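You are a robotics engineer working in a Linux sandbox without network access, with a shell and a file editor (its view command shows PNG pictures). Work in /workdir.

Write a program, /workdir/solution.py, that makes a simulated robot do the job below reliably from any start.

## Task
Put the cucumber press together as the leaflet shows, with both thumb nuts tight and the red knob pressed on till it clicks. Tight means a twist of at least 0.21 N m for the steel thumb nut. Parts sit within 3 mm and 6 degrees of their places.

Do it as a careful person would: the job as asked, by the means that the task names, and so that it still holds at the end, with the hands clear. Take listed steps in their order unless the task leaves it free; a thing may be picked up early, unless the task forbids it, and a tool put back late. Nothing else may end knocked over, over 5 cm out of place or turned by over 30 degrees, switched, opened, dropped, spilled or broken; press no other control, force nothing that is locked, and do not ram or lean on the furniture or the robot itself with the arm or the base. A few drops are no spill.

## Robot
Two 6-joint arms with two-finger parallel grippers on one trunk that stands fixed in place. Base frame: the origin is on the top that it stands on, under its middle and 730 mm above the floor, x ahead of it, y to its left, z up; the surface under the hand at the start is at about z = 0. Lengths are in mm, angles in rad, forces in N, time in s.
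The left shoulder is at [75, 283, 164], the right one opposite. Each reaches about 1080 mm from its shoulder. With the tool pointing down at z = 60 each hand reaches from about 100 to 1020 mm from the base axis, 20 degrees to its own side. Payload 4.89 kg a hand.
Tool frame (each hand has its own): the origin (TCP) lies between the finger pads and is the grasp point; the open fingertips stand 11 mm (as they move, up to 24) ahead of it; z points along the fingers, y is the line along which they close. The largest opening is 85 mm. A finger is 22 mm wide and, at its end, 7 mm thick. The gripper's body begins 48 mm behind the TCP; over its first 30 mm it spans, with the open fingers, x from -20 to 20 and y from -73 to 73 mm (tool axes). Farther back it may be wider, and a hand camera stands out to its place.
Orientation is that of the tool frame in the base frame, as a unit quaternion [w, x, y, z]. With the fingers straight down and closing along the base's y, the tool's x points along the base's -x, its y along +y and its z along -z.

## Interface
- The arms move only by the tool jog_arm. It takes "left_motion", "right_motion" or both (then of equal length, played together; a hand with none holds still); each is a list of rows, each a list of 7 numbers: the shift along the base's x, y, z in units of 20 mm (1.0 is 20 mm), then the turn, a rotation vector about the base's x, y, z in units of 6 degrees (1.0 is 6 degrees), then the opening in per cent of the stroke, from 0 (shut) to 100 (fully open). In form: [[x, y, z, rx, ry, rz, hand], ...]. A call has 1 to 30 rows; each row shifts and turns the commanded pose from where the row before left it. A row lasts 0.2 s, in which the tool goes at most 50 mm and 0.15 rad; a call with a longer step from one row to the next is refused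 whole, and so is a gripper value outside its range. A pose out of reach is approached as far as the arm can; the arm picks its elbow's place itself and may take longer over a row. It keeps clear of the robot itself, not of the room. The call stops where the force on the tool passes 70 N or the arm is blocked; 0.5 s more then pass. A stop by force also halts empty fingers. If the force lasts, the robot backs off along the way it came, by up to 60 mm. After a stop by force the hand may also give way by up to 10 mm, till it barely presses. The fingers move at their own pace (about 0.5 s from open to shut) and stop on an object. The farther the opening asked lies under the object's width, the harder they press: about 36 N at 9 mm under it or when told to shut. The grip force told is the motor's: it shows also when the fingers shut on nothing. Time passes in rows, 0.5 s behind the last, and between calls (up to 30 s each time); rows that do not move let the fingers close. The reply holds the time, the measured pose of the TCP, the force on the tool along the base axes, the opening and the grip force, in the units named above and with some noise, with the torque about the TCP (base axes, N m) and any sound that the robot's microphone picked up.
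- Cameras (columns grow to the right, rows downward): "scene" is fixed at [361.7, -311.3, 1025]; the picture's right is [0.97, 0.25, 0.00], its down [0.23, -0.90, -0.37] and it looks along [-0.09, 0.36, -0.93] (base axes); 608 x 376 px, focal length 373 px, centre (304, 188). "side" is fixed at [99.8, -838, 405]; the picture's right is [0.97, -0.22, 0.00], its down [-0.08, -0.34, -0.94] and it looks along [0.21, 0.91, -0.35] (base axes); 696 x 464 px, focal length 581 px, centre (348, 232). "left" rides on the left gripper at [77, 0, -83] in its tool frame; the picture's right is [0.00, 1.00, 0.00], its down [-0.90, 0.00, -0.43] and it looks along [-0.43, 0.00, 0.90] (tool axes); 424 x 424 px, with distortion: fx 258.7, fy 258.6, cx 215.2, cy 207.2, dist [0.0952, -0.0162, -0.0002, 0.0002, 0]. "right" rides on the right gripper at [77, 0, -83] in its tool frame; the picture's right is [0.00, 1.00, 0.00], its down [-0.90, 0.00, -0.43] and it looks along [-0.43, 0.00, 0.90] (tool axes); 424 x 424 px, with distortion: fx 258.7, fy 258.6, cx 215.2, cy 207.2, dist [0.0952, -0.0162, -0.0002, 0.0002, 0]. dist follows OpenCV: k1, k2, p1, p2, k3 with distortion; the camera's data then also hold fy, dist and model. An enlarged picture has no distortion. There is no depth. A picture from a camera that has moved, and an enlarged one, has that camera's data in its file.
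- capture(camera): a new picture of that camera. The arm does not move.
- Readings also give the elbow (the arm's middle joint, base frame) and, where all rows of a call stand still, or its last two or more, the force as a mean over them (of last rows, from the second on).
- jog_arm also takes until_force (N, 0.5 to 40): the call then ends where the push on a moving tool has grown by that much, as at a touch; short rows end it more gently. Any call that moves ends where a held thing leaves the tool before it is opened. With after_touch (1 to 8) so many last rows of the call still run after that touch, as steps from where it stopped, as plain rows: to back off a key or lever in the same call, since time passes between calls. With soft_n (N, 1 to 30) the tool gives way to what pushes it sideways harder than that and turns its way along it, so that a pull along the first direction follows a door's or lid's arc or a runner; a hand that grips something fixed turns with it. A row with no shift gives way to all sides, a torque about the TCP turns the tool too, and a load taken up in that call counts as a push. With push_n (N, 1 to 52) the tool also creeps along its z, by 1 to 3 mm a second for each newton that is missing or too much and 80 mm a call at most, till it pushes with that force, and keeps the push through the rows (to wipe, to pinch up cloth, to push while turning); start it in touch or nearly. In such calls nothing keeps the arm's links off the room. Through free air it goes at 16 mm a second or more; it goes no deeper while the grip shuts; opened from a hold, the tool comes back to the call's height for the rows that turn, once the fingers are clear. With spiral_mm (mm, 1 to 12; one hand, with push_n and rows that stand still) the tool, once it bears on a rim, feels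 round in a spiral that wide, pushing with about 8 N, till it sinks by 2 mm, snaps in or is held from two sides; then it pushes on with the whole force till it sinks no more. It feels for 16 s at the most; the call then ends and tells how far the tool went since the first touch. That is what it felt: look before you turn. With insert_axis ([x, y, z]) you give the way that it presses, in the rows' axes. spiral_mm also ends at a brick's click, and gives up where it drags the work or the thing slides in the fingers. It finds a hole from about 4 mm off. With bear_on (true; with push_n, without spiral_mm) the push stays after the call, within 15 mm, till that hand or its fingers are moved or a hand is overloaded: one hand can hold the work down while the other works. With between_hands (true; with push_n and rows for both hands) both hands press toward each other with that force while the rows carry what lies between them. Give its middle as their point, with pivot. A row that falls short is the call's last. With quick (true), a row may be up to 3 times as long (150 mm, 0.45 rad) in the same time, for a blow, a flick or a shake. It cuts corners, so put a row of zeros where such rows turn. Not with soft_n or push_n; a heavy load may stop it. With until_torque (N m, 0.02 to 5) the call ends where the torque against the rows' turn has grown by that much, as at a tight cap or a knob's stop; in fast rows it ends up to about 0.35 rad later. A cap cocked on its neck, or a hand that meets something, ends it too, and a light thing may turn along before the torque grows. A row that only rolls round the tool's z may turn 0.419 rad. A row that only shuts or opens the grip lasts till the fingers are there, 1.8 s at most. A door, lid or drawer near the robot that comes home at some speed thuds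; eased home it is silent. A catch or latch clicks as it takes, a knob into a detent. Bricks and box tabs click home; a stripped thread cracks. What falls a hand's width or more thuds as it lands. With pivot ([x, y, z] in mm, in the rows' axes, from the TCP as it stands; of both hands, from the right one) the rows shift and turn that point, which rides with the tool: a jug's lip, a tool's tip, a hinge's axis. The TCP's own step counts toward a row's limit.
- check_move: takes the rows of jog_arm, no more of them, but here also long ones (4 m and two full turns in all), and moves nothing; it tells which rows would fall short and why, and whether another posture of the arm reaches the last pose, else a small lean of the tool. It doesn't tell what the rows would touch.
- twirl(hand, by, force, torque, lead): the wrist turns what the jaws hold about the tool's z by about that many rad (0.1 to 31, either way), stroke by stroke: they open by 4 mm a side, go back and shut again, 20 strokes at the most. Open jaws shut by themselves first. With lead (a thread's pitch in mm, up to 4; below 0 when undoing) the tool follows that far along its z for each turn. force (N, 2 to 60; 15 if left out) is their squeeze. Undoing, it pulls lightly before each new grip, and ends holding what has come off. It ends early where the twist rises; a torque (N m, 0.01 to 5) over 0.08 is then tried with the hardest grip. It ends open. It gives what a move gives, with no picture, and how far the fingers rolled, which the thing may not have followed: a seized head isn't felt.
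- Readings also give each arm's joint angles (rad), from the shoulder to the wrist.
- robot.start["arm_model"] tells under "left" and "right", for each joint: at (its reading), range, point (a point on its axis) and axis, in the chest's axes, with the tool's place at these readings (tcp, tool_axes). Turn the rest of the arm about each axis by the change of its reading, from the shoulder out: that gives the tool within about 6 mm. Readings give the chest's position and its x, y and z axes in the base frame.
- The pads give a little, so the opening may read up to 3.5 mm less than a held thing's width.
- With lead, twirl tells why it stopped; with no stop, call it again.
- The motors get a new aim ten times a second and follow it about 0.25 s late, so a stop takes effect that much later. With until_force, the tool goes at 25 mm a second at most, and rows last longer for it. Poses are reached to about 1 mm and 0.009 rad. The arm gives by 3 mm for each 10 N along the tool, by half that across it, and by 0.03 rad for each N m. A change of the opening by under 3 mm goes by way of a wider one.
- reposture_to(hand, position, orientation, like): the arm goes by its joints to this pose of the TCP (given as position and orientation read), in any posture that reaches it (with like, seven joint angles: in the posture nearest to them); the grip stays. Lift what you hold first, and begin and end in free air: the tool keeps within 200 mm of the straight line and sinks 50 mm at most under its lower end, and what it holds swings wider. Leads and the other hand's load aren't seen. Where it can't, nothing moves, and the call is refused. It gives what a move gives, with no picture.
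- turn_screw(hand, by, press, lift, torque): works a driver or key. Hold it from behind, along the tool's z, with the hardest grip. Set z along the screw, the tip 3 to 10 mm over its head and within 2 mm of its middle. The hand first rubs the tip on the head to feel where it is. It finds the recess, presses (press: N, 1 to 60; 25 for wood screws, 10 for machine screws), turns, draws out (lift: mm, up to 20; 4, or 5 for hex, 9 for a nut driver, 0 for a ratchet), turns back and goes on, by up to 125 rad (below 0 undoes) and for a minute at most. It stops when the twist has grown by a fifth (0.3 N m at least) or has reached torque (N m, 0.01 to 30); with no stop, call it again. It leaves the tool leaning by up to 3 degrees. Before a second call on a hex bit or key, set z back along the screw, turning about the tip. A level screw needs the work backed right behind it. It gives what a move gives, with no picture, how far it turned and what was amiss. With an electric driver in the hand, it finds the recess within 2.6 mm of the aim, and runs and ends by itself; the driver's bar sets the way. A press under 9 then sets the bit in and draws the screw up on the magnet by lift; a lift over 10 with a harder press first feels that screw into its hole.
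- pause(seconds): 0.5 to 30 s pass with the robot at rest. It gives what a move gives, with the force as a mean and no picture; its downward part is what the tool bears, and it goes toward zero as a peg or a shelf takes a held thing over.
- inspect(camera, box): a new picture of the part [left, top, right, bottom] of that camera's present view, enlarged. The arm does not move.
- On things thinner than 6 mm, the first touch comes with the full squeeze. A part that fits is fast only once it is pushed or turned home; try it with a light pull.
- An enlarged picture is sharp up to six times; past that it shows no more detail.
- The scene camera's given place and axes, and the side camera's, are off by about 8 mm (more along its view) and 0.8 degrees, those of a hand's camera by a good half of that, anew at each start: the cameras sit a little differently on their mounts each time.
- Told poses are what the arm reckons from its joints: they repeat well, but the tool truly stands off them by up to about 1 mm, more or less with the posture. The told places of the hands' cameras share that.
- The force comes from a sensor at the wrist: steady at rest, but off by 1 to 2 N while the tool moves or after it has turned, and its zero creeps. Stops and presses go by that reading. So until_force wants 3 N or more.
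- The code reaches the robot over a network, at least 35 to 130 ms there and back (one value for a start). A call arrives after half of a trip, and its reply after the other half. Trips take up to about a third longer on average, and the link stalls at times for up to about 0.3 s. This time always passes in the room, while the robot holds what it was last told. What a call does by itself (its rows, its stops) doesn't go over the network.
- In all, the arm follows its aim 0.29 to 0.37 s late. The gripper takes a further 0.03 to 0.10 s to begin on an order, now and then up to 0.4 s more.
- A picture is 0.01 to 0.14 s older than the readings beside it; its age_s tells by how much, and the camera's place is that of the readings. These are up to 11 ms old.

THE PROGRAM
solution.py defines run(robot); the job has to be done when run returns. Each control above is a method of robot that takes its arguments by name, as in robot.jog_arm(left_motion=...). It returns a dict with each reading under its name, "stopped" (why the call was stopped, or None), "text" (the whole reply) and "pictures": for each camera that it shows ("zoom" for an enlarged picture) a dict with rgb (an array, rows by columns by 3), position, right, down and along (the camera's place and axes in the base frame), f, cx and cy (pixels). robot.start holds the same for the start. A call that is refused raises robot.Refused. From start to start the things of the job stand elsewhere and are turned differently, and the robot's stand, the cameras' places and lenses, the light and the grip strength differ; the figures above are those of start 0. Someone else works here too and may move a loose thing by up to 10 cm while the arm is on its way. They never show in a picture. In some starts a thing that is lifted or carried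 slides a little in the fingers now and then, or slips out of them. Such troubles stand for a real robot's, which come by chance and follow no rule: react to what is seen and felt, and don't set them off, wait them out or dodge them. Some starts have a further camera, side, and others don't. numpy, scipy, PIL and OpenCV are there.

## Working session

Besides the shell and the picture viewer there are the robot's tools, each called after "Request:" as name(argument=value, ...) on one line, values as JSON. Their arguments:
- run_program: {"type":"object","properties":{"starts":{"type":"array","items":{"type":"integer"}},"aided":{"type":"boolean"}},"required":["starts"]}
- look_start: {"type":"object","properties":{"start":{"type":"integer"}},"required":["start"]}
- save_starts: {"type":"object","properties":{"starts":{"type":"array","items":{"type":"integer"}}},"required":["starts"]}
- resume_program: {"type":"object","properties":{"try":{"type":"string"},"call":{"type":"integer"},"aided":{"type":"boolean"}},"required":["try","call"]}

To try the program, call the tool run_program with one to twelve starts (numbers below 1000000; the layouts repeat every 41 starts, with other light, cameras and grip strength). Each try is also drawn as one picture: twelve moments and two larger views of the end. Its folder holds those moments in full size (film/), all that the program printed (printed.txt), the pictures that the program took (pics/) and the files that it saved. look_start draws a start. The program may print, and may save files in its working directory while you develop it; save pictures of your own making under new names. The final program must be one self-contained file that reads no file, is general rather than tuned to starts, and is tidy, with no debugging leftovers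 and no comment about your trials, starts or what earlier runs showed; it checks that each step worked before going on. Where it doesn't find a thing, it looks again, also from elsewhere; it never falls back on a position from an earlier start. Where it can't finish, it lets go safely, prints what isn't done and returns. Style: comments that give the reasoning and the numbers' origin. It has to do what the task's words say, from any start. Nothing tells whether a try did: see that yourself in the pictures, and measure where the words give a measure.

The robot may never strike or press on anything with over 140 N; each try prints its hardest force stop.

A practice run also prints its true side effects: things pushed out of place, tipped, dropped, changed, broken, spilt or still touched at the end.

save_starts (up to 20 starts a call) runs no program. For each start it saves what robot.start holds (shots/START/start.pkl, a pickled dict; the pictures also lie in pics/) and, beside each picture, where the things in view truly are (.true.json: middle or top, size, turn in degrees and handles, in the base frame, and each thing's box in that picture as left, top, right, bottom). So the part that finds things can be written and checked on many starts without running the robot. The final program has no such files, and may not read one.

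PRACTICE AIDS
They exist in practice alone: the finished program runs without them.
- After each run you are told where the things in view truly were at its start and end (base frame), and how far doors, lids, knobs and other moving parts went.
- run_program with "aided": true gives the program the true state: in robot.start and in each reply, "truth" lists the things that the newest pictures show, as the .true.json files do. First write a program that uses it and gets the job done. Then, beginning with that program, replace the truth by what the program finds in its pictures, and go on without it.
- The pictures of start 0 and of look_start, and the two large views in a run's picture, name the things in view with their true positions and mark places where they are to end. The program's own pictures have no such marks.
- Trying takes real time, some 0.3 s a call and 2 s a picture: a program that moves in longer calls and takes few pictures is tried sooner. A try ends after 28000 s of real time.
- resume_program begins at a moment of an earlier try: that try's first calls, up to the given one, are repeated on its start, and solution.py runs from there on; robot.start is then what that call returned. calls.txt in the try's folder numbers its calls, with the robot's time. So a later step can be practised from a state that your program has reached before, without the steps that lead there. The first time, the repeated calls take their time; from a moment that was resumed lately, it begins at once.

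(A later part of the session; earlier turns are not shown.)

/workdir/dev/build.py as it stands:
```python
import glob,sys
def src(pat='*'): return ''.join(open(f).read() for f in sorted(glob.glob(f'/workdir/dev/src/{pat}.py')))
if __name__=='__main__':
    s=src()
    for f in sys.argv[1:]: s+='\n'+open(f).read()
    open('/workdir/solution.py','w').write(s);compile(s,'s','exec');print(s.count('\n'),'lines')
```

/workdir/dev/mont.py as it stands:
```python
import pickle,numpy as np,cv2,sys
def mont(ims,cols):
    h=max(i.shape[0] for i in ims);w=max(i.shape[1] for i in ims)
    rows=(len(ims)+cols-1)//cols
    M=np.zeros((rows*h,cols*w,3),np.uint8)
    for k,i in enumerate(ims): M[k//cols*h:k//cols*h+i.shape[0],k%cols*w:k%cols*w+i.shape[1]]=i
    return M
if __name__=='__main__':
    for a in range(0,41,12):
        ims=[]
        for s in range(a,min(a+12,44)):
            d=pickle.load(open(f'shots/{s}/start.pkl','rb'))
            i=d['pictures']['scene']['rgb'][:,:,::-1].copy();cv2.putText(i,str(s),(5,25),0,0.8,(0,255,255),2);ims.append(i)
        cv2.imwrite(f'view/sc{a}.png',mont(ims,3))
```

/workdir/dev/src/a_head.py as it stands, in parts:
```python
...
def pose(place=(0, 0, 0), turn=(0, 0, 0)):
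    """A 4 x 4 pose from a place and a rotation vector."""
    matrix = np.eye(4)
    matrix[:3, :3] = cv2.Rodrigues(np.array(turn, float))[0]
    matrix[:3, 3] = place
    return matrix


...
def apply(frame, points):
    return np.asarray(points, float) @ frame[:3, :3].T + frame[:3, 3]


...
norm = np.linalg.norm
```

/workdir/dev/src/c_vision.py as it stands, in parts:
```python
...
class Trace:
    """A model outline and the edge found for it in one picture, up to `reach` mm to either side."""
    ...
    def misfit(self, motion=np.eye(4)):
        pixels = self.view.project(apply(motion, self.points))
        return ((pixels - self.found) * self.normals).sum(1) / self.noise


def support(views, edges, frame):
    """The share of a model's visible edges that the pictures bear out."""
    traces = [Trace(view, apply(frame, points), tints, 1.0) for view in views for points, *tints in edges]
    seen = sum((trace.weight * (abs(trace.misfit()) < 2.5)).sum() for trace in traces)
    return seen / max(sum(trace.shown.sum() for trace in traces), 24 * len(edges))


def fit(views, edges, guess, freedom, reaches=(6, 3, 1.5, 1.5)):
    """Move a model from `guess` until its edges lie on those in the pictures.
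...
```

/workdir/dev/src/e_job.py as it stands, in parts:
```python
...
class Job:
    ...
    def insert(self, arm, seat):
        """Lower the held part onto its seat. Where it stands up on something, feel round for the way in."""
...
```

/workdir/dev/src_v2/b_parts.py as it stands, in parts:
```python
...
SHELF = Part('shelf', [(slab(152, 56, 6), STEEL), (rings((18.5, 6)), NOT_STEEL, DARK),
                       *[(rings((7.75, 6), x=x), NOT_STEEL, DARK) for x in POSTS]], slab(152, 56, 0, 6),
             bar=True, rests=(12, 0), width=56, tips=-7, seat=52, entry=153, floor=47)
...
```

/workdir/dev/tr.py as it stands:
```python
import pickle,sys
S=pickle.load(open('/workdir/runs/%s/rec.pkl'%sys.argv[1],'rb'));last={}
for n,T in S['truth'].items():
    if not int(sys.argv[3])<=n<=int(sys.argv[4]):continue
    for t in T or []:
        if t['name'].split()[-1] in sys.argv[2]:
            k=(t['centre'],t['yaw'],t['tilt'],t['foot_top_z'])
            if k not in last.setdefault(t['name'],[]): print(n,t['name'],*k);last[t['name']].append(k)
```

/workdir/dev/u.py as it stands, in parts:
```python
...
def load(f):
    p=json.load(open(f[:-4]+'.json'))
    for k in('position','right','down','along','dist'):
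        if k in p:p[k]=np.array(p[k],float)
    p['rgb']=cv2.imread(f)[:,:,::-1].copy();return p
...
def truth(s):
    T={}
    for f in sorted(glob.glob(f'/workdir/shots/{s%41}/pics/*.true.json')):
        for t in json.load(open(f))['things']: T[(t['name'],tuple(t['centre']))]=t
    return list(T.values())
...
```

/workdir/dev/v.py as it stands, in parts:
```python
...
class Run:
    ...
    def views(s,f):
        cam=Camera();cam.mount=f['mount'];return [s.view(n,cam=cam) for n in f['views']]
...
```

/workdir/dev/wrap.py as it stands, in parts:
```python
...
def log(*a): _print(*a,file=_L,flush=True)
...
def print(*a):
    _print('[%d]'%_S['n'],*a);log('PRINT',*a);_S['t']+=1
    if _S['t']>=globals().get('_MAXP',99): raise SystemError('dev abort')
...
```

View /tmp/m.png

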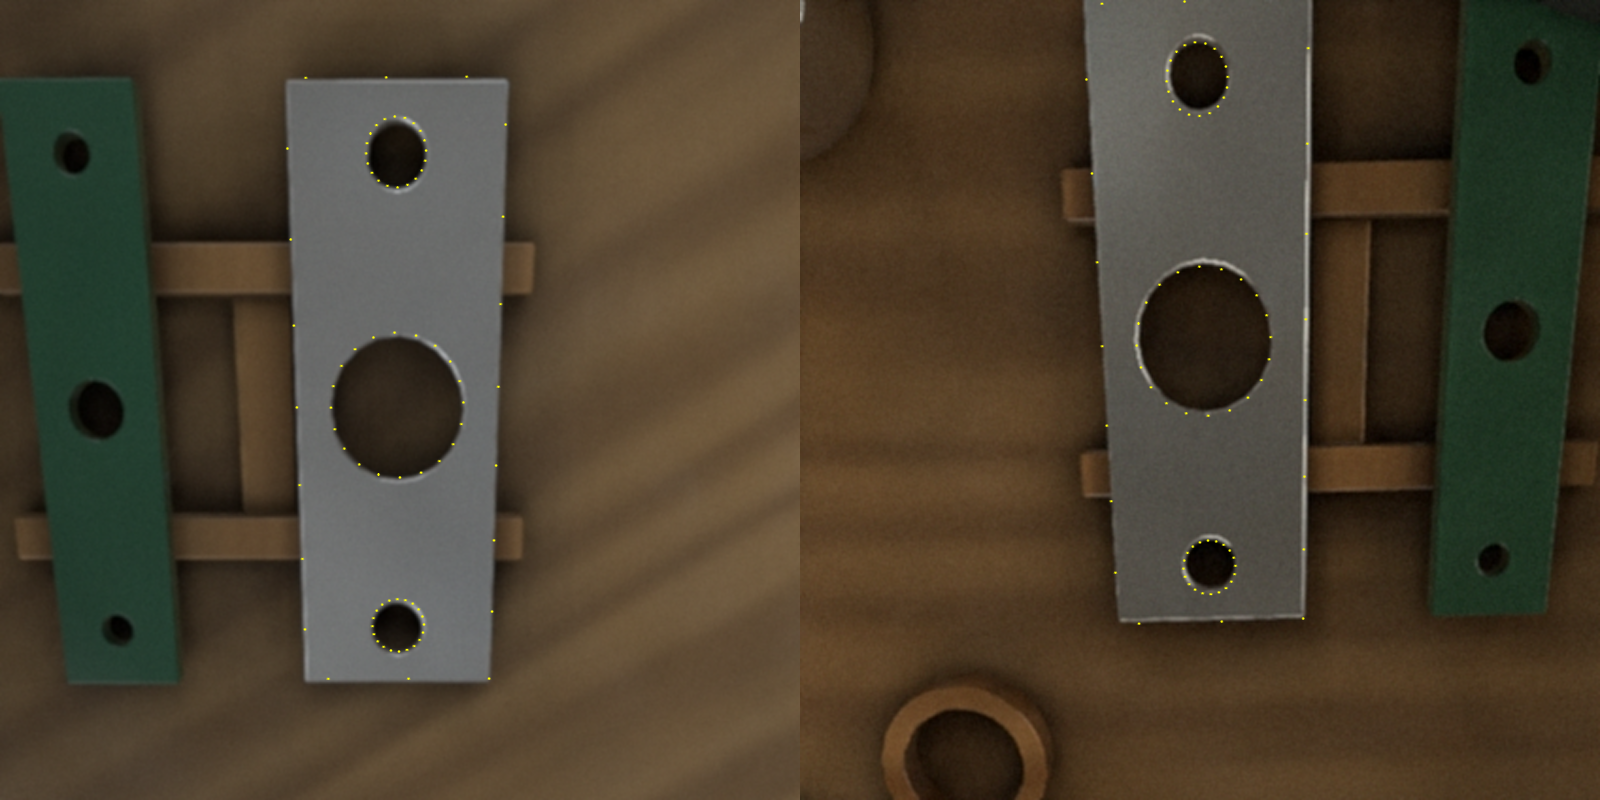

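```bash
cd /workdir/dev; cat > /tmp/a.py <<'E'
import sys;sys.path.insert(0,'/workdir/dev')
from v import *
np.set_printoptions(precision=2,suppress=True,linewidth=200)
for s,n in ((16,114),(22,222)):
    R=Run('021_start%d'%s)
    f=[f for f in R.fits if f['views'][-1]==n][0]
    v=R.views(f)[0];fr=f['frame'];print(fr)
    for i in range(4):
        fr,q=fit([v],SHELF.edges,fr,(10,10,0,0,0,.2),(3,1.5,1.5));print(fr[:3,3],q)
    print([round(support([v],SHELF.edges,f['frame']@pose((d,0,0))),2) for d in np.arange(-3,3.1,.5)])
    t=Trace(v,apply(f['frame'],SHELF.edges[1][0]),SHELF.edges[1][1:],3);print(t.misfit()[::4],t.weight[::4])
E
python3 /tmp/a.py
```

```text
[[ -0.85  -0.53   0.   358.19]
 [  0.53  -0.85   0.   288.46]
 [  0.     0.     1.    12.  ]
 [  0.     0.     0.     1.  ]]
[358.14 288.42  12.  ] 0.59765625
[358.14 288.42  12.  ] 0.59765625
[358.14 288.43  12.  ] 0.59375
[358.14 288.44  12.  ] 0.59375
[np.float64(0.27), np.float64(0.29), np.float64(0.32), np.float64(0.34), np.float64(0.43), np.float64(0.55), np.float64(0.61), np.float64(0.68), np.float64(0.61), np.float64(0.59), np.float64(0.55), np.float64(0.46), np.float64(0.36)]
[ 0.04 -0.3  -0.19 -1.86 -2.34 -2.21 -3.46 -5.02 -4.48 -4.08 -3.71 -2.35 -1.43 -0.63 -0.07  0.4 ] [1. 1. 1. 1. 1. 1. 1. 1. 1. 1. 1. 1. 1. 1. 1. 1.]
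[[  1.     0.04   0.   197.99]
 [ -0.04   1.     0.   303.64]
 [  0.     0.     1.    12.  ]
 [  0.     0.     0.     1.  ]]
[198.01 303.64  12.  ] 0.5303643724696356
[198.01 303.64  12.  ] 0.5344129554655871
[198.   303.64  12.  ] 0.5344129554655871
[198.   303.64  12.  ] 0.5344129554655871
[np.float64(0.31), np.float64(0.37), np.float64(0.46), np.float64(0.44), np.float64(0.46), np.float64(0.52), np.float64(0.53), np.float64(0.48), np.float64(0.34), np.float64(0.25), np.float64(0.24), np.float64(0.23), np.float64(0.22)]
[-5.81 -4.95 -4.93 -3.59 -2.87 -1.09 -0.07  1.75  1.88  1.82  0.52 -0.61 -1.38 -2.36 -3.79 -4.93] [1. 1. 1. 1. 1. 1. 1. 1. 1. 1. 1. 1. 1. 1. 1. 1.]
```

```bash
cd /workdir; ls runs/021_start20/film runs/021_start18/film | tr '\n' ' '; python3 - <<'E'
import cv2,glob,numpy as np
fs=sorted(glob.glob('/workdir/runs/021_start20/film/*'))[1:3]+sorted(glob.glob('/workdir/runs/021_start18/film/*'))[3:5]
ims=[cv2.imread(f) for f in fs];print(fs,ims[0].shape)
ims=[cv2.resize(i,(800,int(800*i.shape[0]/i.shape[1]))) for i in ims]
cv2.imwrite('/tmp/m.png',np.vstack([np.hstack(ims[:2]),np.hstack(ims[2:])]))
E
grep -E "^(98|101|104) " runs/021_start18/log.txt | cut -c1-170; sed -n '34,36p' runs/021_start20/calls.txt | cut -c1-300
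```

```text
runs/021_start18/film: 00_0s.png 01_24s.png 02_47s.png 03_67s.png 04_87s.png 05_106s.png 06_133s.png 07_159s.png 08_194s.png 09_236s.png 10_302s.png 11_351s.png  runs/021_start20/film: 00_0s.png 01_30s.png 02_47s.png 03_76s.png 04_99s.png 05_127s.png 06_156s.png 07_201s.png 08_241s.png 09_303s.png 10_364s.png 11_430s.png ['/workdir/runs/021_start20/film/01_30s.png', '/workdir/runs/021_start20/film/02_47s.png', '/workdir/runs/021_start18/film/03_67s.png', '/workdir/runs/021_start18/film/04_87s.png'] (400, 640, 3)
98 94s jog_a l travel<look_over<calibrate<prepare n18 [44.4, -19.1, 400.5] F [2.3, 1.2, 3.6] M [-0.15, 0.36, -0.07] w 85.1 0.0 ey484 
101 97s jog_a l travel<look_over<calibrate<prepare n9 [44.0, -19.2, 190.4] F [2.1, 1.1, 3.4] M [-0.16, 0.34, -0.04] w 85.1 0.1 ey459 
104 100s jog_a l travel<look_over<calibrate<prepare n13 [276.6, 98.0, 295.5] F [2.5, 0.8, 2.6] M [-0.13, 0.39, -0.07] w 85.1 0.1 ey488 the left forearm leant on something
34 50.1 s jog_arm
35 50.4 s check_move
36 51.6 s jog_arm
```

View /tmp/m.png

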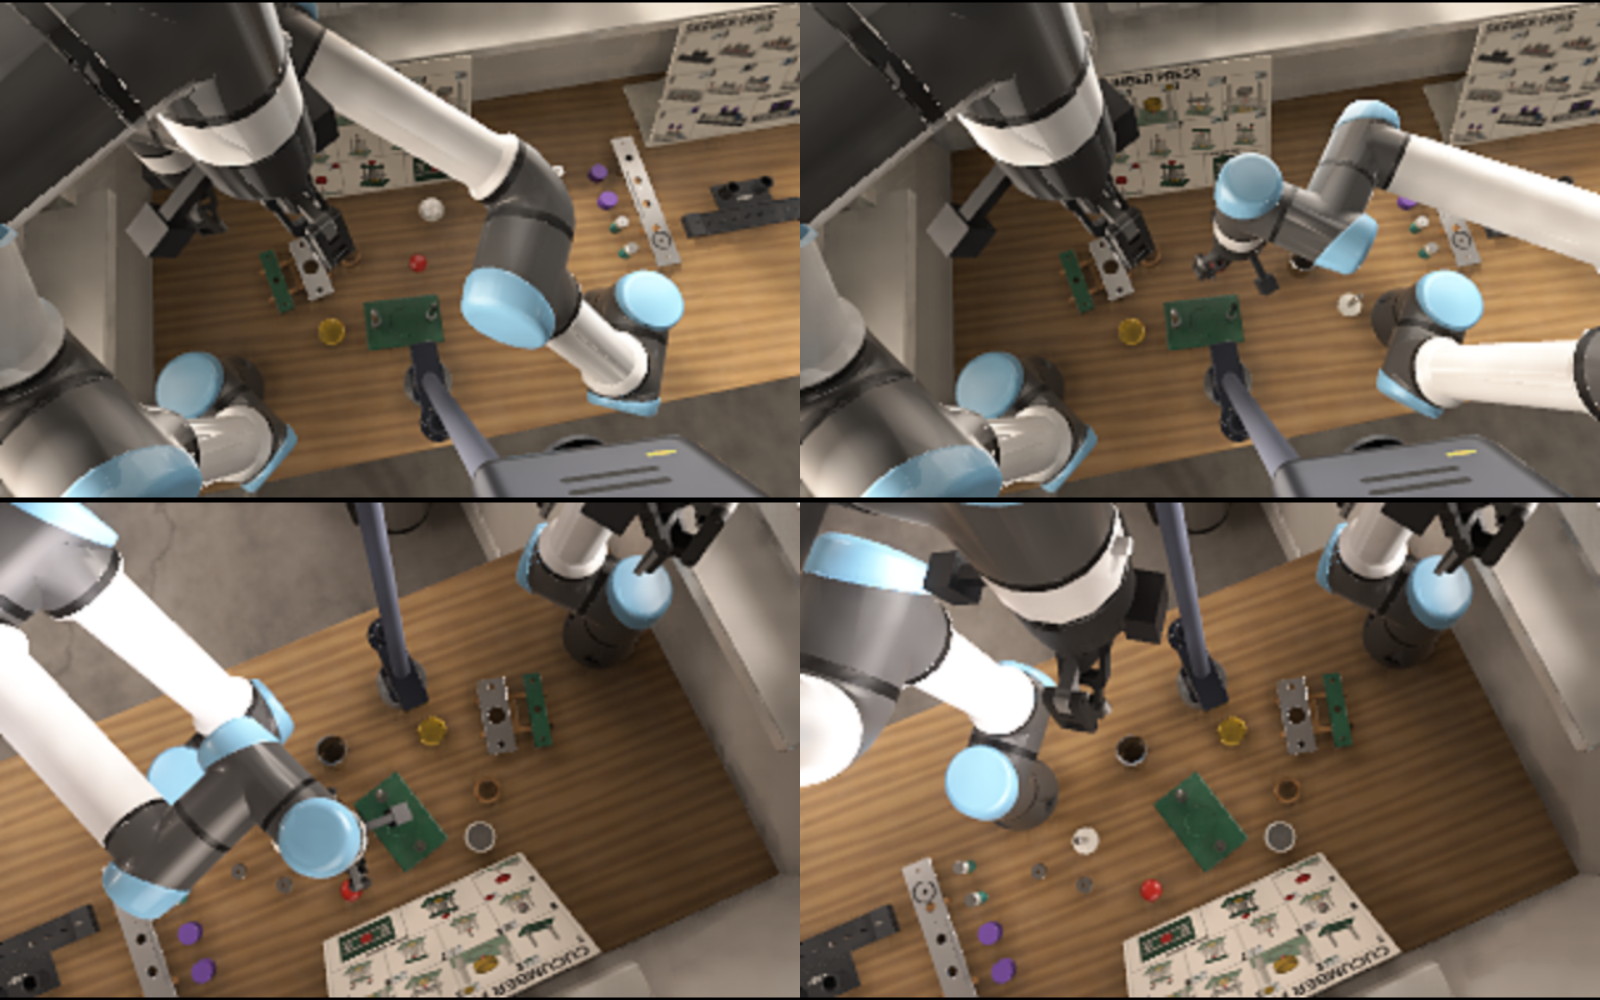

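```bash
cd /workdir; python3 - <<'E'
import pickle,numpy as np,cv2
for s in range(44):
    S=pickle.load(open('shots/%d/start.pkl'%s,'rb'));P=S['pictures']
    print(s,*[np.round(P[k]['position']).astype(int).tolist() for k in('scene','side') if k in P],end='; ')
ims=[]
for s in (20,0,3,5,7,9,11,13,15,18):
    P=pickle.load(open('shots/%d/start.pkl'%s,'rb'))['pictures']
    for k in (('scene','side') if s==20 else ('side',)):
        if k in P: 
            im=cv2.resize(np.uint8(P[k]['rgb'])[:,:,::-1],(600,400));cv2.putText(im,str(s),(5,25),0,1,(0,255,255),2);ims.append(im)
ims=(ims+[ims[0]*0]*6)[:6]
cv2.imwrite('/tmp/m.png',np.vstack([np.hstack(ims[:3]),np.hstack(ims[3:])]))
E
```

```text
0 [362, -311, 1025] [100, -838, 405]; 1 [27, 156, 1013] [538, -882, 377]; 2 [22, -18, 1014] [150, -831, 465]; 3 [289, 96, 1091] [148, -842, 459]; 4 [283, 85, 1118] [-225, -460, 903]; 5 [38, -30, 1028] [587, -713, 476]; 6 [396, -134, 1117] [-410, -1500, 808]; 7 [-89, -142, 988] [58, -776, 519]; 8 [-40, -130, 1126] [354, -1262, 520]; 9 [108, 177, 1016] [255, -821, 309]; 10 [9, 56, 1107] [289, -828, 489]; 11 [70, -198, 1072] [204, -931, 515]; 12 [-106, 37, 833] [402, -662, 373]; 13 [-42, 122, 1059] [399, -934, 476]; 14 [-70, 18, 1044] [181, -1256, 384]; 15 [6, 117, 1075] [351, -898, 361]; 16 [-3, 4, 1110] [508, -871, 423]; 17 [-42, -52, 1119] [104, -942, 352]; 18 [284, -115, 1128] [-275, -1240, 608]; 19 [-97, -14, 832] [518, -959, 573]; 20 [-53, 75, 1061] [553, -855, 504]; 21 [95, -213, 1030] [-50, -815, 512]; 22 [524, -868, 1004] [-652, -1453, 1538]; 23 [517, 79, 1122] [-163, -16, 1454]; 24 [-86, -10, 841] [705, -1190, 654]; 25 [37, 174, 1062] [-15, -756, 460]; 26 [-102, 138, 1306] [229, -849, 361]; 27 [96, 18, 1044] [145, -791, 312]; 28 [57, -84, 1010] [119, -698, 358]; 29 [51, 98, 1062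] [356, -876, 524]; 30 [187, -105, 1061] [66, -853, 517]; 31 [280, -46, 1036] [101, -775, 450]; 32 [100, -98, 1019] [116, -880, 311]; 33 [9, 159, 1003] [198, -935, 408]; 34 [84, -153, 1028] [524, -1201, 639]; 35 [72, -94, 1102] [153, -855, 442]; 36 [72, 130, 1034] [548, -668, 503]; 37 [99, -289, 1018] [660, -788, 418]; 38 [54, 188, 999] [479, -896, 451]; 39 [-54, 58, 1025] [497, -920, 437]; 40 [-55, 58, 1013] [155, -828, 468]; 41 [22, -110, 1066] [210, -868, 424]; 42 [-148, 6, 1332] [700, -711, 484]; 43 [88, -49, 996] [84, -799, 359]; 
```

View /tmp/m.png

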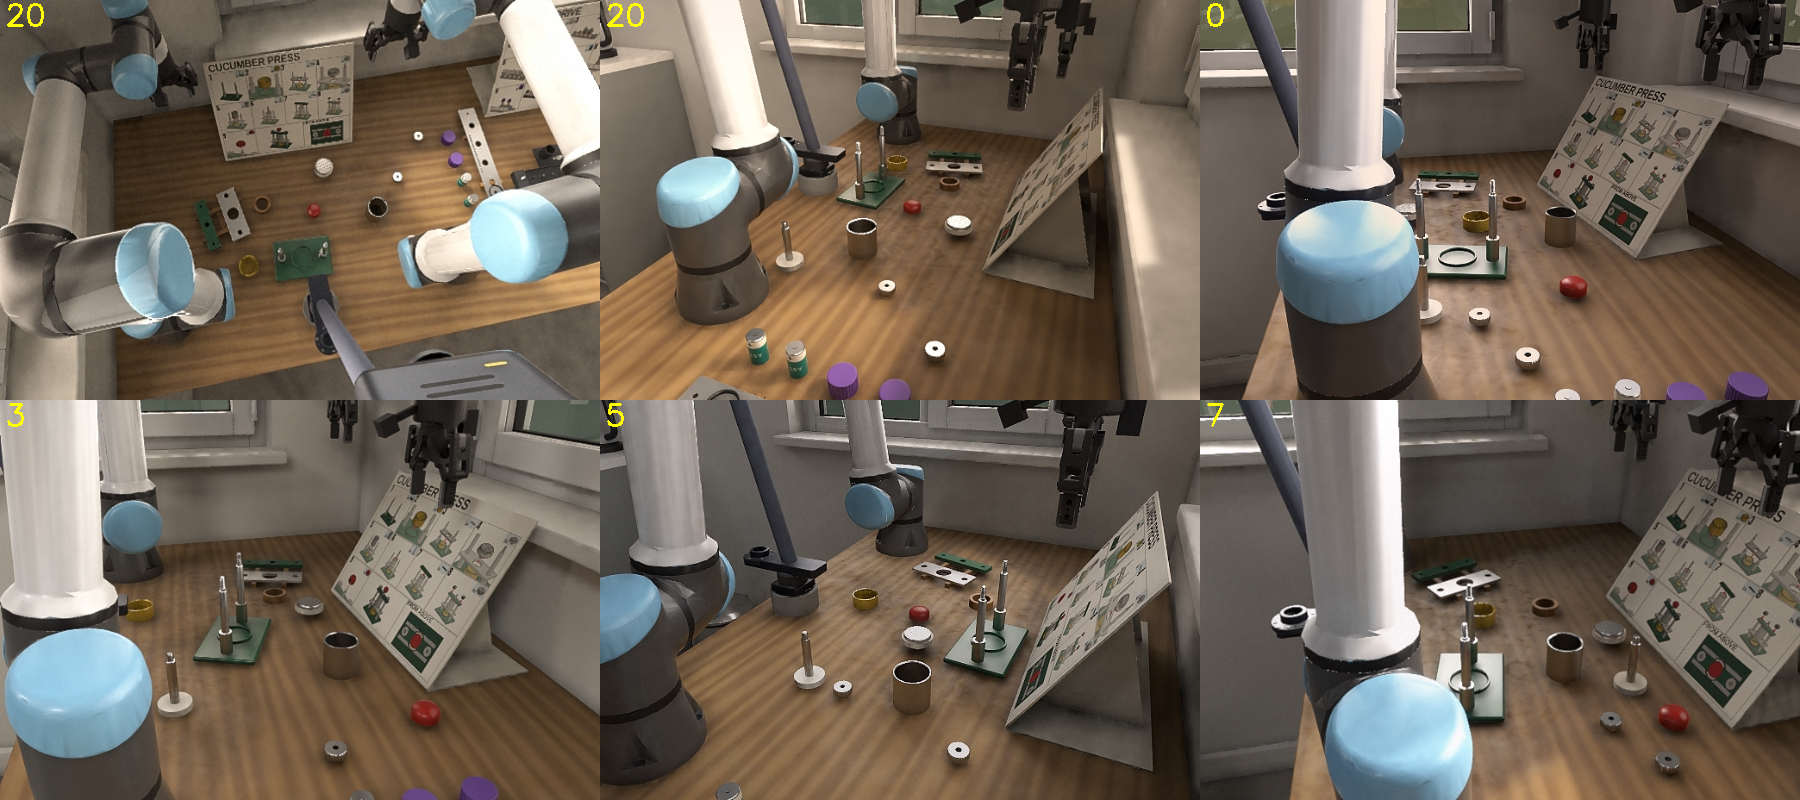

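```bash
cd /workdir; python3 - <<'E'
import pickle,numpy as np,cv2,sys,collections
sys.path.insert(0,'dev');from u import *
print(collections.Counter(t['name'] for s in range(44) for t in truth(s)))
ims=[]
for s,k in ((22,'side'),(23,'side'),(6,'side'),(18,'side'),(26,'scene'),(42,'scene')):
    P=pickle.load(open('shots/%d/start.pkl'%s,'rb'))['pictures']
    im=cv2.resize(np.uint8(P[k]['rgb'])[:,:,::-1],(660,440));cv2.putText(im,str(s),(5,25),0,1,(0,255,255),2);ims.append(im)
cv2.imwrite('/tmp/m.png',np.vstack([np.hstack(ims[:3]),np.hstack(ims[3:])]))
E
```

```text
Counter({'steel thumb nut': 88, 'cell cap': 61, 'press base': 44, 'juice cup': 44, 'press shelf': 44, 'strainer funnel': 44, 'press barrel': 44, 'press plunger': 44, 'press yoke': 44, 'palm knob': 44, 'cucumber press leaflet': 44, 'strainer rest': 39, 'bar rest': 34, 'round cell': 17, 'gear cover': 5, 'cover rest': 1, 'second left window handle': 1, 'window handle': 1})
```

View /tmp/m.png

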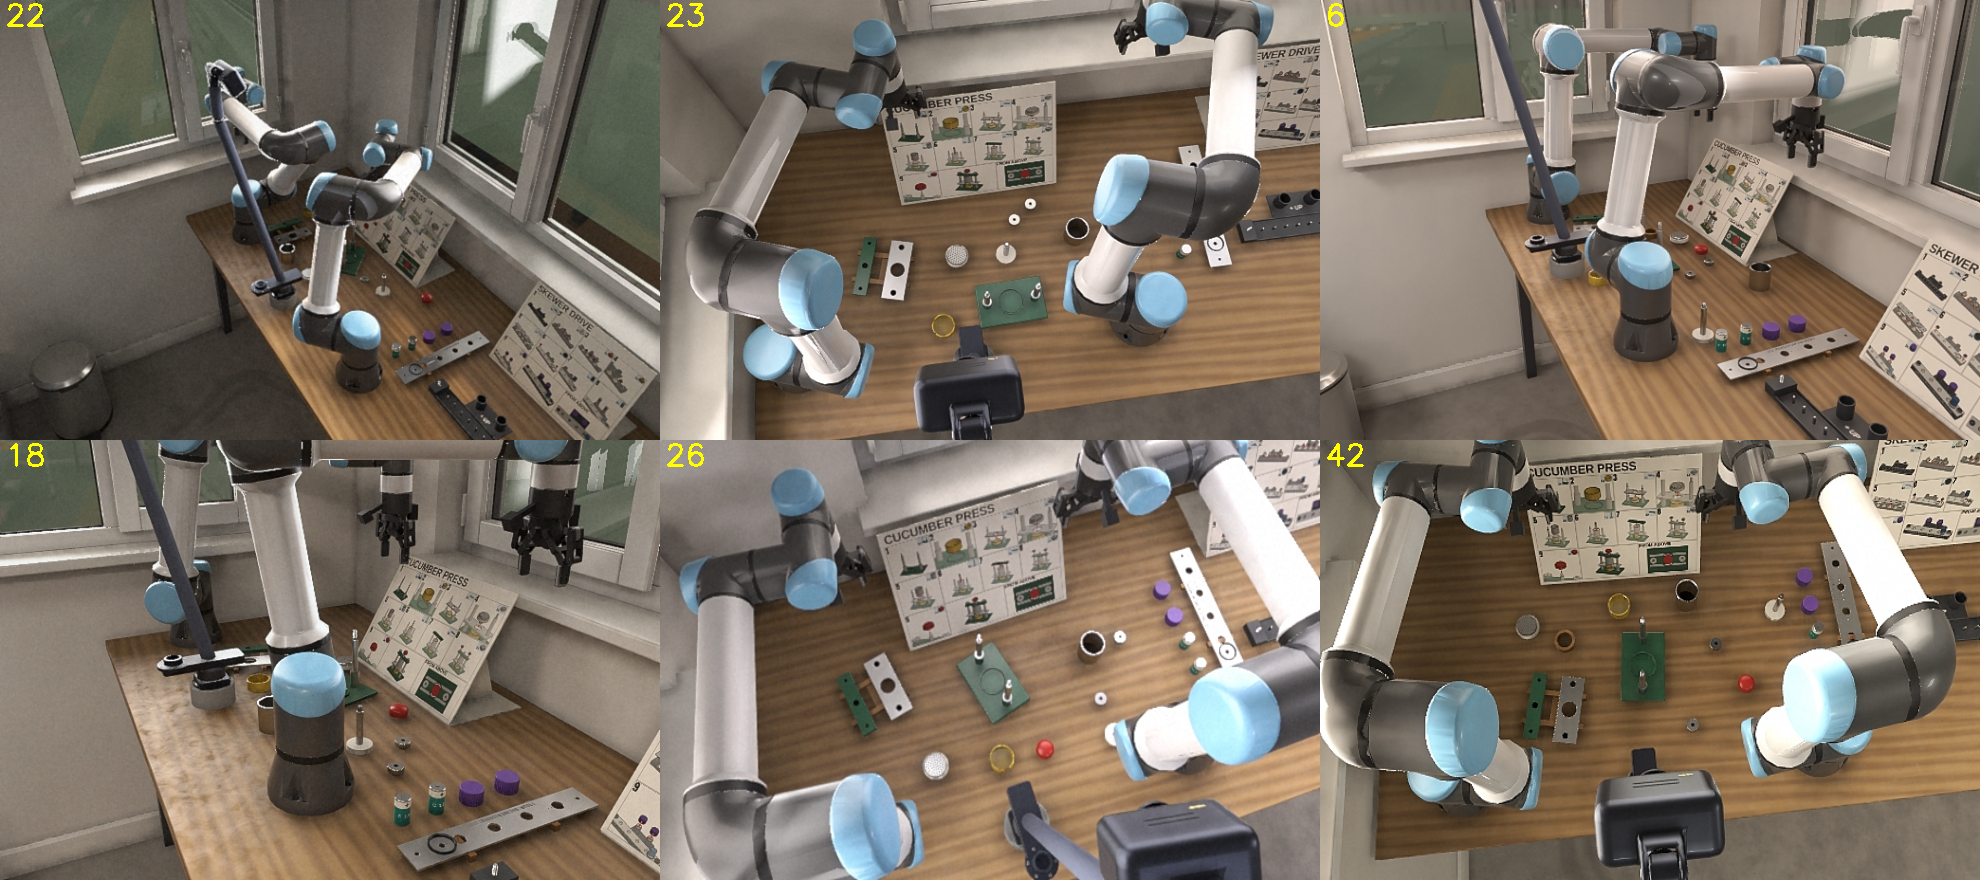

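```bash
cd /workdir; dev/L 021_start12 325 362 190 | grep -v "SEARCH"; python3 dev/tr.py 021_start12 plunger 280 480
```

```text
325 check r can_follow<examine<pick right hand would fall short: row 12,13,14,15 (row 12: the arm would meet the other arm; short by 6.0 mm and 0.0 rad; no clear posture reaches the last pos
326 check r can_follow<examine<pick right hand would fall short: row 6,7,8,9,10 (row 6: the arm would meet the other arm; short by 4.0 mm and 0.017 rad; no clear posture reaches the last pos
327 check r can_follow<examine<pick right hand would fall short: row 19 (row 19: the arm would meet the other arm; short by 34.0 mm and 0.0 rad; no clear posture reaches the last pose from h
328 check r can_follow<examine<pick right hand would fall short: row 5,6,7,8 (row 5: the arm would meet the other arm; short by 36.0 mm and 0.0 rad; no clear posture reaches the last pose fr
329 check r can_follow<examine<pick right hand would fall short: row 17 (row 17: the arm would meet the other arm; short by 24.0 mm and 0.0 rad; no clear posture reaches the last pose from h
330 check r can_follow<examine<pick right hand would fall short: row 24 (row 24: the arm would meet the other arm; short by 34.0 mm and 0.0 rad; no clear posture reaches the last pose from h
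331 check r can_follow<examine<pick right hand would fall short: row 9,10 (row 9: the arm would meet the other arm; short by 24.0 mm and 0.0 rad; no clear posture reaches the last pose from 
332 check r can_follow<examine<pick right hand would fall short: row 10,11,12,13 (row 10: the arm would meet the other arm; short by 24.0 mm and 0.0 rad; no clear posture reaches the last po
333 check r can_follow<examine<pick right hand would fall short: row 11,12,13 (row 11: the arm would meet the other arm; short by 27.0 mm and 0.0 rad; no clear posture reaches the last pose 
334 check r can_follow<examine<pick right hand would fall short: row 15,16 (row 15: the arm would meet the other arm; short by 73.0 mm and 0.035 rad; no clear posture reaches the last pose f
337 446s r travel<pick<persist n15 [12.8,214.5,130.5] F [0.0,0.2,-0.5] M [-0.05,-0.04,-0.02] w 30.0 0.0 
 FIT pick PLUNGER [338] q0.90 [ 12.1 214.2 0. ] d [0. 0. 0.] [0. 0. 0.] ERR [-0.9 1.2 0. ] tilt 0/0.0
339 449s r move<grab<pick n12 [12.7,214.9,85.9] F [0.4,-0.6,-0.3] M [0.08,0.07,-0.02] w 30.0 0.0 
340 451s r move<grab<pick n3 [12.8,214.6,81.0] F [-0.4,0.2,-0.1] M [-0.03,-0.07,0.01] w 30.0 0.0 
341 452s r open_to<grab<pick<persist n1 [12.8,214.6,80.9] F [-0.6,0.0,-0.4] M [0.01,-0.09,0.01] w 17.9 0.1 
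342 453s r open_to<grab<pick<persist n1 [12.8,214.6,80.9] F [-0.5,-0.1,0.0] M [0.04,-0.06,0.01] w 14.0 31.8 
 FIT grab PLUNGER [343] q0.88 [ 12.6 214. 1. ] d [-0. 0.1 1. ] [ 0. -0. -0.] ERR [-0.4 1. 1. ] tilt 0/0.0
344 455s r move<pick<persist n5 [12.4,214.0,130.0] F [-0.6,0.3,-2.2] M [-0.05,-0.08,-0.01] w 14.0 31.6 
347 461s r travel<look_over<find_base<sight_seat n23 [400.1,60.0,275.2] F [-0.8,0.1,-1.4] M [-0.01,-0.08,0.0] w 14.0 31.1 
 FIT find_base BASE [348] q0.98 [346.8 3.4 0. ] d [-0.9 -0.1 0. ] [ 0. 0. -0.1] ERR [-0.2 0.4 0.5] tilt 0/0.0
 FIT sight_seat BARREL [349] q0.82 [346.3 4.8 68.1] d [-0.4 1.5 0.1] [ 0. 0. -0.] ERR [-0.7 0.8 0.1] tilt 0/0.0
351 463s r travel<place<persist n8 [347.5,5.4,230.9] F [0.1,-0.1,-1.3] M [0.02,0.04,0.02] w 14.0 32.1 
 FIT gauge PLUNGER [352] q0.61 [346.9 4.9 155.7] d [-0. 0.2 4.7] [-0. -0. -0.] ERR [-0.1 1. 25.7] tilt 0/0.1
353 465s r move<insert<place n1 [347.4,5.4,230.9] F [0.0,0.0,-1.3] M [0.01,0.0,0.0] w 14.0 31.6 
354 470s r move<insert<place n24 [347.5,5.5,175.0] F [-0.9,-0.4,0.9] M [0.1,-0.16,-0.01] w 14.0 31.8 22 TOUCH
 FIT gauge PLUNGER [355] q0.48 [347.1 4.9 106.3] d [-0. -0.1 6.6] [-0. -0. -0.] ERR [ 0.1 1. 32.3] tilt 0/0.1
356 471s r move<insert<place n3 [347.1,5.1,179.3] F [0.5,-0.6,-1.6] M [0.09,0.08,-0.01] w 14.0 31.3 
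 FIT gauge PLUNGER [357] q0.70 [346.5 4.6 117.2] d [-0. 0.1 6.6] [-0. -0. -0.] ERR [ 0.5 0.7 38.2] tilt 0/0.1
358 472s r move<insert<place n1 [347.1,5.1,179.0] F [-0.2,0.0,-1.3] M [0.0,-0.03,-0.01] w 14.0 31.5 
359 474s r move<insert<place n6 [347.4,5.7,175.1] F [-0.2,1.3,0.9] M [-0.17,-0.06,0.02] w 14.0 32.0 5 TOUCH
 FIT gauge PLUNGER [360] q0.69 [346.8 5.2 113.2] d [0. 0.1 0.2] [-0. -0. -0.] ERR [-0.2 1.3 39.2] tilt 0/0.1
361 475s r move<insert<place n3 [346.9,5.1,179.8] F [0.4,0.4,-2.1] M [-0.05,0.06,-0.02] w 14.0 31.9 
 FIT gauge PLUNGER [362] q0.69 [346.3 4.6 117.2] d [-0. 0.1 -0.5] [-0. -0. -0.] ERR [ 0.3 0.7 38.2] tilt 0/0.1
294 press plunger [13.0, 213.0, 47.0] 6.0 0 [0.0, 94.0]
348 press plunger [399.0, 58.0, 221.0] -22.0 0 [174.0, 268.0]
352 press plunger [347.0, 4.0, 177.0] -22.0 0 [130.0, 224.0]
355 press plunger [347.0, 4.0, 121.0] -22.0 0 [74.0, 168.0]
357 press plunger [346.0, 4.0, 126.0] -22.0 0 [79.0, 173.0]
365 press plunger [348.0, 4.0, 121.0] -22.0 0 [74.0, 168.0]
367 press plunger [347.0, 4.0, 126.0] -22.0 0 [79.0, 173.0]
370 press plunger [347.0, 5.0, 121.0] -22.0 0 [74.0, 168.0]
375 press plunger [346.0, 5.0, 121.0] -22.0 0 [74.0, 168.0]
377 press plunger [346.0, 5.0, 126.0] -22.0 0 [79.0, 173.0]
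380 press plunger [346.0, 4.0, 121.0] -22.0 0 [74.0, 168.0]
382 press plunger [345.0, 4.0, 126.0] -22.0 1 [78.0, 173.0]
385 press plunger [346.0, 3.0, 121.0] -22.0 0 [74.0, 168.0]
387 press plunger [346.0, 3.0, 126.0] -22.0 1 [78.0, 173.0]
390 press plunger [347.0, 3.0, 121.0] -23.0 0 [74.0, 168.0]
392 press plunger [347.0, 3.0, 126.0] -23.0 0 [79.0, 173.0]
395 press plunger [349.0, 5.0, 121.0] -23.0 0 [74.0, 168.0]
397 press plunger [348.0, 4.0, 126.0] -23.0 0 [78.0, 173.0]
400 press plunger [346.0, 6.0, 121.0] -23.0 1 [74.0, 168.0]
402 press plunger [346.0, 6.0, 126.0] -23.0 1 [79.0, 173.0]
405 press plunger [345.0, 5.0, 121.0] -23.0 0 [74.0, 168.0]
407 press plunger [345.0, 4.0, 126.0] -23.0 0 [79.0, 173.0]
410 press plunger [345.0, 3.0, 121.0] -23.0 1 [74.0, 169.0]
412 press plunger [344.0, 3.0, 126.0] -23.0 1 [79.0, 174.0]
415 press plunger [346.0, 2.0, 121.0] -23.0 1 [74.0, 169.0]
417 press plunger [346.0, 2.0, 126.0] -24.0 1 [79.0, 174.0]
420 press plunger [349.0, 2.0, 121.0] -24.0 0 [74.0, 168.0]
422 press plunger [349.0, 2.0, 126.0] -24.0 0 [79.0, 173.0]
426 press plunger [201.0, 159.0, 49.0] -26.0 0 [2.0, 97.0]
435 press plunger [200.0, 159.0, 47.0] -27.0 0 [0.0, 94.0]
466 press plunger [201.0, 160.0, 47.0] -27.0 0 [0.0, 94.0]
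471 press plunger [399.0, 60.0, 242.0] -129.0 0 [195.0, 289.0]
475 press plunger [348.0, 3.0, 197.0] -129.0 0 [150.0, 244.0]
479 press plunger [348.0, 3.0, 121.0] -129.0 0 [74.0, 168.0]
```

```bash
cd /workdir; for a in "13 431 436" "13 477 482" "13 650 655" "19 596 602" "19 637 642"; do set -- $a; dev/L 021_start$1 $2 $3 200 | grep -v "FIT\|PRINT"; echo; done;  python3 dev/tr.py 021_start13 "nut" 420 530;  python3 dev/tr.py 021_start13 "knob" 600 720; python3 dev/tr.py 021_start19 nut 590 700; grep TWIST runs/021_start*/log.txt | sed 's/runs.021_start//; s/.log.txt: *TWIST//; s/,//g' | awk '{c[$1]++; if(c[$1]<5) print}'
```

```text
431 599s l move<grab<pick n5 [166.3,-198.1,31.2] F [-0.1,0.5,-0.1] M [-0.07,-0.03,-0.01] w 46.4 0.1 
432 601s l move<grab<pick n3 [166.2,-197.9,26.1] F [0.4,-0.4,-0.1] M [0.05,0.07,0.0] w 46.4 0.0 
433 602s l open_to<grab<pick<persist n1 [166.2,-197.9,26.0] F [0.2,-0.2,-0.2] M [0.02,0.03,0.0] w 34.4 0.0 
434 603s l open_to<grab<pick<persist n1 [166.2,-197.9,26.0] F [0.2,-0.6,0.3] M [0.07,0.05,0.0] w 29.6 21.8 
436 604s l move<pick<persist n3 [166.0,-197.6,51.3] F [0.4,-0.3,-0.4] M [0.05,0.06,-0.02] w 0.0 15.9 

477 665s l open_to<grab<pick<persist n1 [160.8,-209.6,25.8] F [0.4,0.3,0.5] M [-0.03,0.04,-0.01] w 29.2 22.0 
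479 666s l move<pick<persist n3 [160.8,-209.6,50.8] F [0.4,0.0,-1.2] M [-0.01,0.06,-0.02] w 29.2 21.8 
482 670s l travel<look_over<find_base<sight_seat n19 [168.2,-178.4,224.6] F [-0.7,-0.1,-0.5] M [0.02,-0.1,-0.03] w 0.0 16.0 heard: thud 11 the held thing left the tool; the commanded pose is now the m

650 904s l open_to<grab<pick<persist n1 [237.2,-390.9,24.7] F [0.0,-0.4,0.7] M [0.02,-0.01,0.0] w 41.6 22.3 
652 906s l move<pick<persist n4 [237.2,-390.7,60.7] F [-0.1,0.2,-1.0] M [-0.04,-0.02,-0.01] w 41.6 21.4 
655 910s l travel<look_over<find_base<sight_seat n23 [199.7,-287.6,224.7] F [-0.3,0.3,0.4] M [-0.05,-0.05,-0.03] w 0.0 11.8 heard: thud 14 the held thing left the tool; the commanded pose is now the m

596 748s r open_to<grab<pick<persist n1 [266.1,-504.4,26.9] F [0.2,0.2,0.5] M [-0.04,0.07,0.01] w 29.6 30.5 
598 749s r move<pick<persist n3 [266.1,-504.0,51.5] F [0.4,0.1,-1.3] M [0.0,0.06,-0.02] w 29.6 31.0 
601 756s r travel<set_down<withdraw<persist n30 [431.6,104.9,223.7] F [-0.3,-0.5,-1.1] M [0.05,0.05,0.12] w 29.6 31.0 
602 759s r travel<set_down<withdraw<persist n12 [463.8,222.0,103.6] F [0.0,-0.4,-0.8] M [0.03,0.12,0.12] w 0.0 23.5 heard: thud 12 the held thing left the tool; the commanded pose is now the measured 

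637 804s r open_to<grab<pick<persist n1 [463.4,222.9,26.5] F [0.1,-0.1,0.1] M [0.01,0.02,0.0] w 30.0 30.6 
639 805s r move<pick<persist n3 [463.4,222.7,51.4] F [0.2,-0.3,-0.6] M [0.03,0.02,-0.02] w 30.0 30.6 
642 809s r travel<look_over<find_base<sight_seat n25 [348.2,119.8,224.1] F [-0.4,0.8,0.1] M [-0.1,-0.1,-0.06] w 0.0 24.3 heard: thud 15 the held thing left the tool; the commanded pose is now the meas

425 steel thumb nut [113.0, -97.0, 147.0] 162.0 0 [139.0, 155.0]
425 steel thumb nut [166.0, -197.0, 8.0] 171.0 0 [0.0, 16.0]
435 steel thumb nut [166.0, -198.0, 8.0] 171.0 1 [0.0, 17.0]
444 steel thumb nut [161.0, -209.0, 8.0] 166.0 0 [0.0, 16.0]
478 steel thumb nut [161.0, -209.0, 8.0] 166.0 1 [0.0, 16.0]
489 steel thumb nut [231.0, -232.0, 8.0] 151.0 0 [0.0, 16.0]
523 steel thumb nut [231.0, -232.0, 8.0] 151.0 1 [0.0, 16.0]
528 steel thumb nut [191.0, -95.0, 206.0] 111.0 1 [198.0, 214.0]
602 palm knob [238.0, -391.0, 13.0] 161.0 0 [0.0, 26.0]
663 palm knob [220.0, -245.0, 13.0] 142.0 180 [0.0, 26.0]
697 palm knob [219.0, -245.0, 13.0] 142.0 179 [0.0, 26.0]
702 palm knob [145.0, -132.0, 213.0] 101.0 179 [200.0, 226.0]
706 palm knob [158.0, -58.0, 203.0] 101.0 179 [190.0, 216.0]
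710 palm knob [158.0, -59.0, 181.0] 102.0 179 [168.0, 194.0]
712 palm knob [158.0, -59.0, 186.0] 102.0 179 [172.0, 199.0]
592 steel thumb nut [233.0, -88.0, 147.0] -140.0 0 [139.0, 155.0]
592 steel thumb nut [262.0, -502.0, 8.0] 99.0 0 [0.0, 16.0]
597 steel thumb nut [263.0, -501.0, 8.0] 99.0 0 [0.0, 16.0]
607 steel thumb nut [463.0, 223.0, 8.0] 161.0 0 [0.0, 16.0]
638 steel thumb nut [463.0, 223.0, 8.0] 161.0 1 [0.0, 17.0]
647 steel thumb nut [507.0, 193.0, 8.0] 76.0 180 [0.0, 16.0]
683 steel thumb nut [186.0, -23.0, 206.0] 41.0 179 [197.0, 214.0]
687 steel thumb nut [117.0, -57.0, 183.0] 41.0 180 [175.0, 191.0]
691 steel thumb nut [117.0, -57.0, 152.0] 41.0 180 [144.0, 160.0]
696 steel thumb nut [117.0, -57.0, 147.0] 40.0 180 [139.0, 155.0]
12 0.31 [-5 -6 -5 15 13 8 4 2 4 16 24 35 -6]
12 0.29 [-5 -5 -1 27 25 21 -6]
13 0.31 [4 5 8 23 22 21 19 16 9 28 42 38 6]
13 0.30 [5 5 4 38 34 33 5]
15 0.28 [2 2 10 31 27 27 21 20 18 15 14 11 6 4 18 28 33 28 27 27 22 20 18 15 14 10 3 2 20 27 33 23 2]
15 0.30 [2 4 7 26 24 22 23 19 7 16 11 9 13 20 30 36 32 4]
19 0.37 [5 9 14 42 46 50 9]
19 0.02 [6 6 7 8 7 7 8 7 7 8 8 8 8 8 8 8 7 8 7 8 7 8 8 7 7 6 7 7 6 8 7 7 5]
19 0.01 [7 7 7 6 7 7 7 8 8 7 8 8 8 8 8 9 8 8 7 8 7 7 7 9 8 8 8 8 6 6 7 7 6]
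19 0.02 [6 8 8 8 8 9 7 8 8 8 7 8 8 8 8 8 8 7 8 7 9 7 8 8 9 8 6 7 7 8 7 8 6]
21 0.31 [2 4 -1 15 25 40 38 3]
21 0.36 [1 2 2 29 40 46 2]
23 0.31 [-4 -4 -12 9 6 4 -2 16 28 36 -3]
23 0.29 [-3 -4 -13 1 -1 19 27 29 -5]
```

```bash
cd /workdir/dev; cat > slides.py <<'E'
import pickle,sys,re,numpy as np,glob
for d in sorted(sum([glob.glob('/workdir/runs/%s_start*'%a) for a in sys.argv[1:]],[])):
    try:S=pickle.load(open(d+'/rec.pkl','rb'))
    except Exception: continue
    out=[];cur=None;pos=None
    for l in open(d+'/log.txt'):
        m=re.match(r'(\d+) (\d+)s jog_a (.) (\S+) n\d+ \[(.*?)\].* w ([\d.]+) ([\d.]+)',l)
        if m:
            pos=np.array(eval(m[5]));t=int(m[2]);gf=m[7]
            if cur and 'let_go' in m[4]: out.append(cur['nm'][:3]+'(%ds)'%(t-cur['t'])+''.join(cur['ev']) if cur['ev'] else '.');cur=None
        if cur and 'slipped' in l: out.append(cur['nm'][:3]+''.join(cur['ev'])+' OUT@%ds,z%d'%(t-cur['t'],pos[2]));cur=None
        m=re.match(r' +FIT (\w+) (\w+) \[(?:\d+, )?(\d+)\]',l)
        if m:
            if m[1]=='grab': cur=dict(nm=m[2],t=t,ev=[],off=None)
            if cur:
                key={'STRAINER':'funnel'}.get(cur['nm'],cur['nm'].lower())
                T=[x for x in S['truth'].get(int(m[3])) or [] if x['name'].endswith(key) and np.linalg.norm(pos[:2]-x['centre'][:2])<25]
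                if T:
                    o=pos[2]-T[0]['centre'][2]
                    if cur['off'] is None: cur['off']=o
                    elif abs(o-cur['off'])>1.8: cur['ev'].append(' %+.0f@%ds'%(o-cur['off'],t-cur['t']));cur['off']=o
    print(d.split('/')[-1],' | '.join(out))
E
python3 slides.py 013 018 019 020 021
```

```text
013_start3 
013_start35 
013_start7 
018_start35 . | .
018_start7 . | .
019_start35 . | SHE(27s) +4@8s | . | . | . | . | . | . | . | .
019_start7 . | SHE(31s) +4@16s | STR(16s) +5@6s | . | . | . | . | . | .
020_start0 . | . | . | . | PLU OUT@2s,z130
020_start1 . | . | SHE OUT@5s,z295 | SHE OUT@4s,z208
020_start10 . | . | . | . | . | . | .
020_start11 . | . | . | . | . | . | . | .
020_start2 SHE(38s) +5@35s | . | . | PLU OUT@5s,z276 | PLU(21s) +4@7s
020_start4 
020_start5 . | . | . | . | . | . | . | .
020_start6 . | . | . | . | . | . | . | . | .
020_start8 . | . | . | . | . | . | .
020_start9 . | . | . | .
021_start12 . | SHE(31s) +4@10s | . | . | PLU(92s) +20@8s | . | . | . | . | .
021_start13 . | . | . | . | PLU(21s) +4@7s | . | . | NUT OUT@1s,z51 | NUT OUT@5s,z224 | . | KNO OUT@6s,z224 | .
021_start14 .
021_start15 . | . | . | . | . | . | . | . | .
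021_start16 .
021_start17 .
021_start18 CUP(16s) +14@6s
021_start19 . | . | . | . | . | . | . | . | NUT OUT@11s,z103 | NUT OUT@5s,z224 | .
021_start20 . | SHE(33s) +6@17s
021_start21 . | . | . | . | . | . | . | . | .
021_start22 .
021_start23 . | . | . | . | . | . | . | . | .
```

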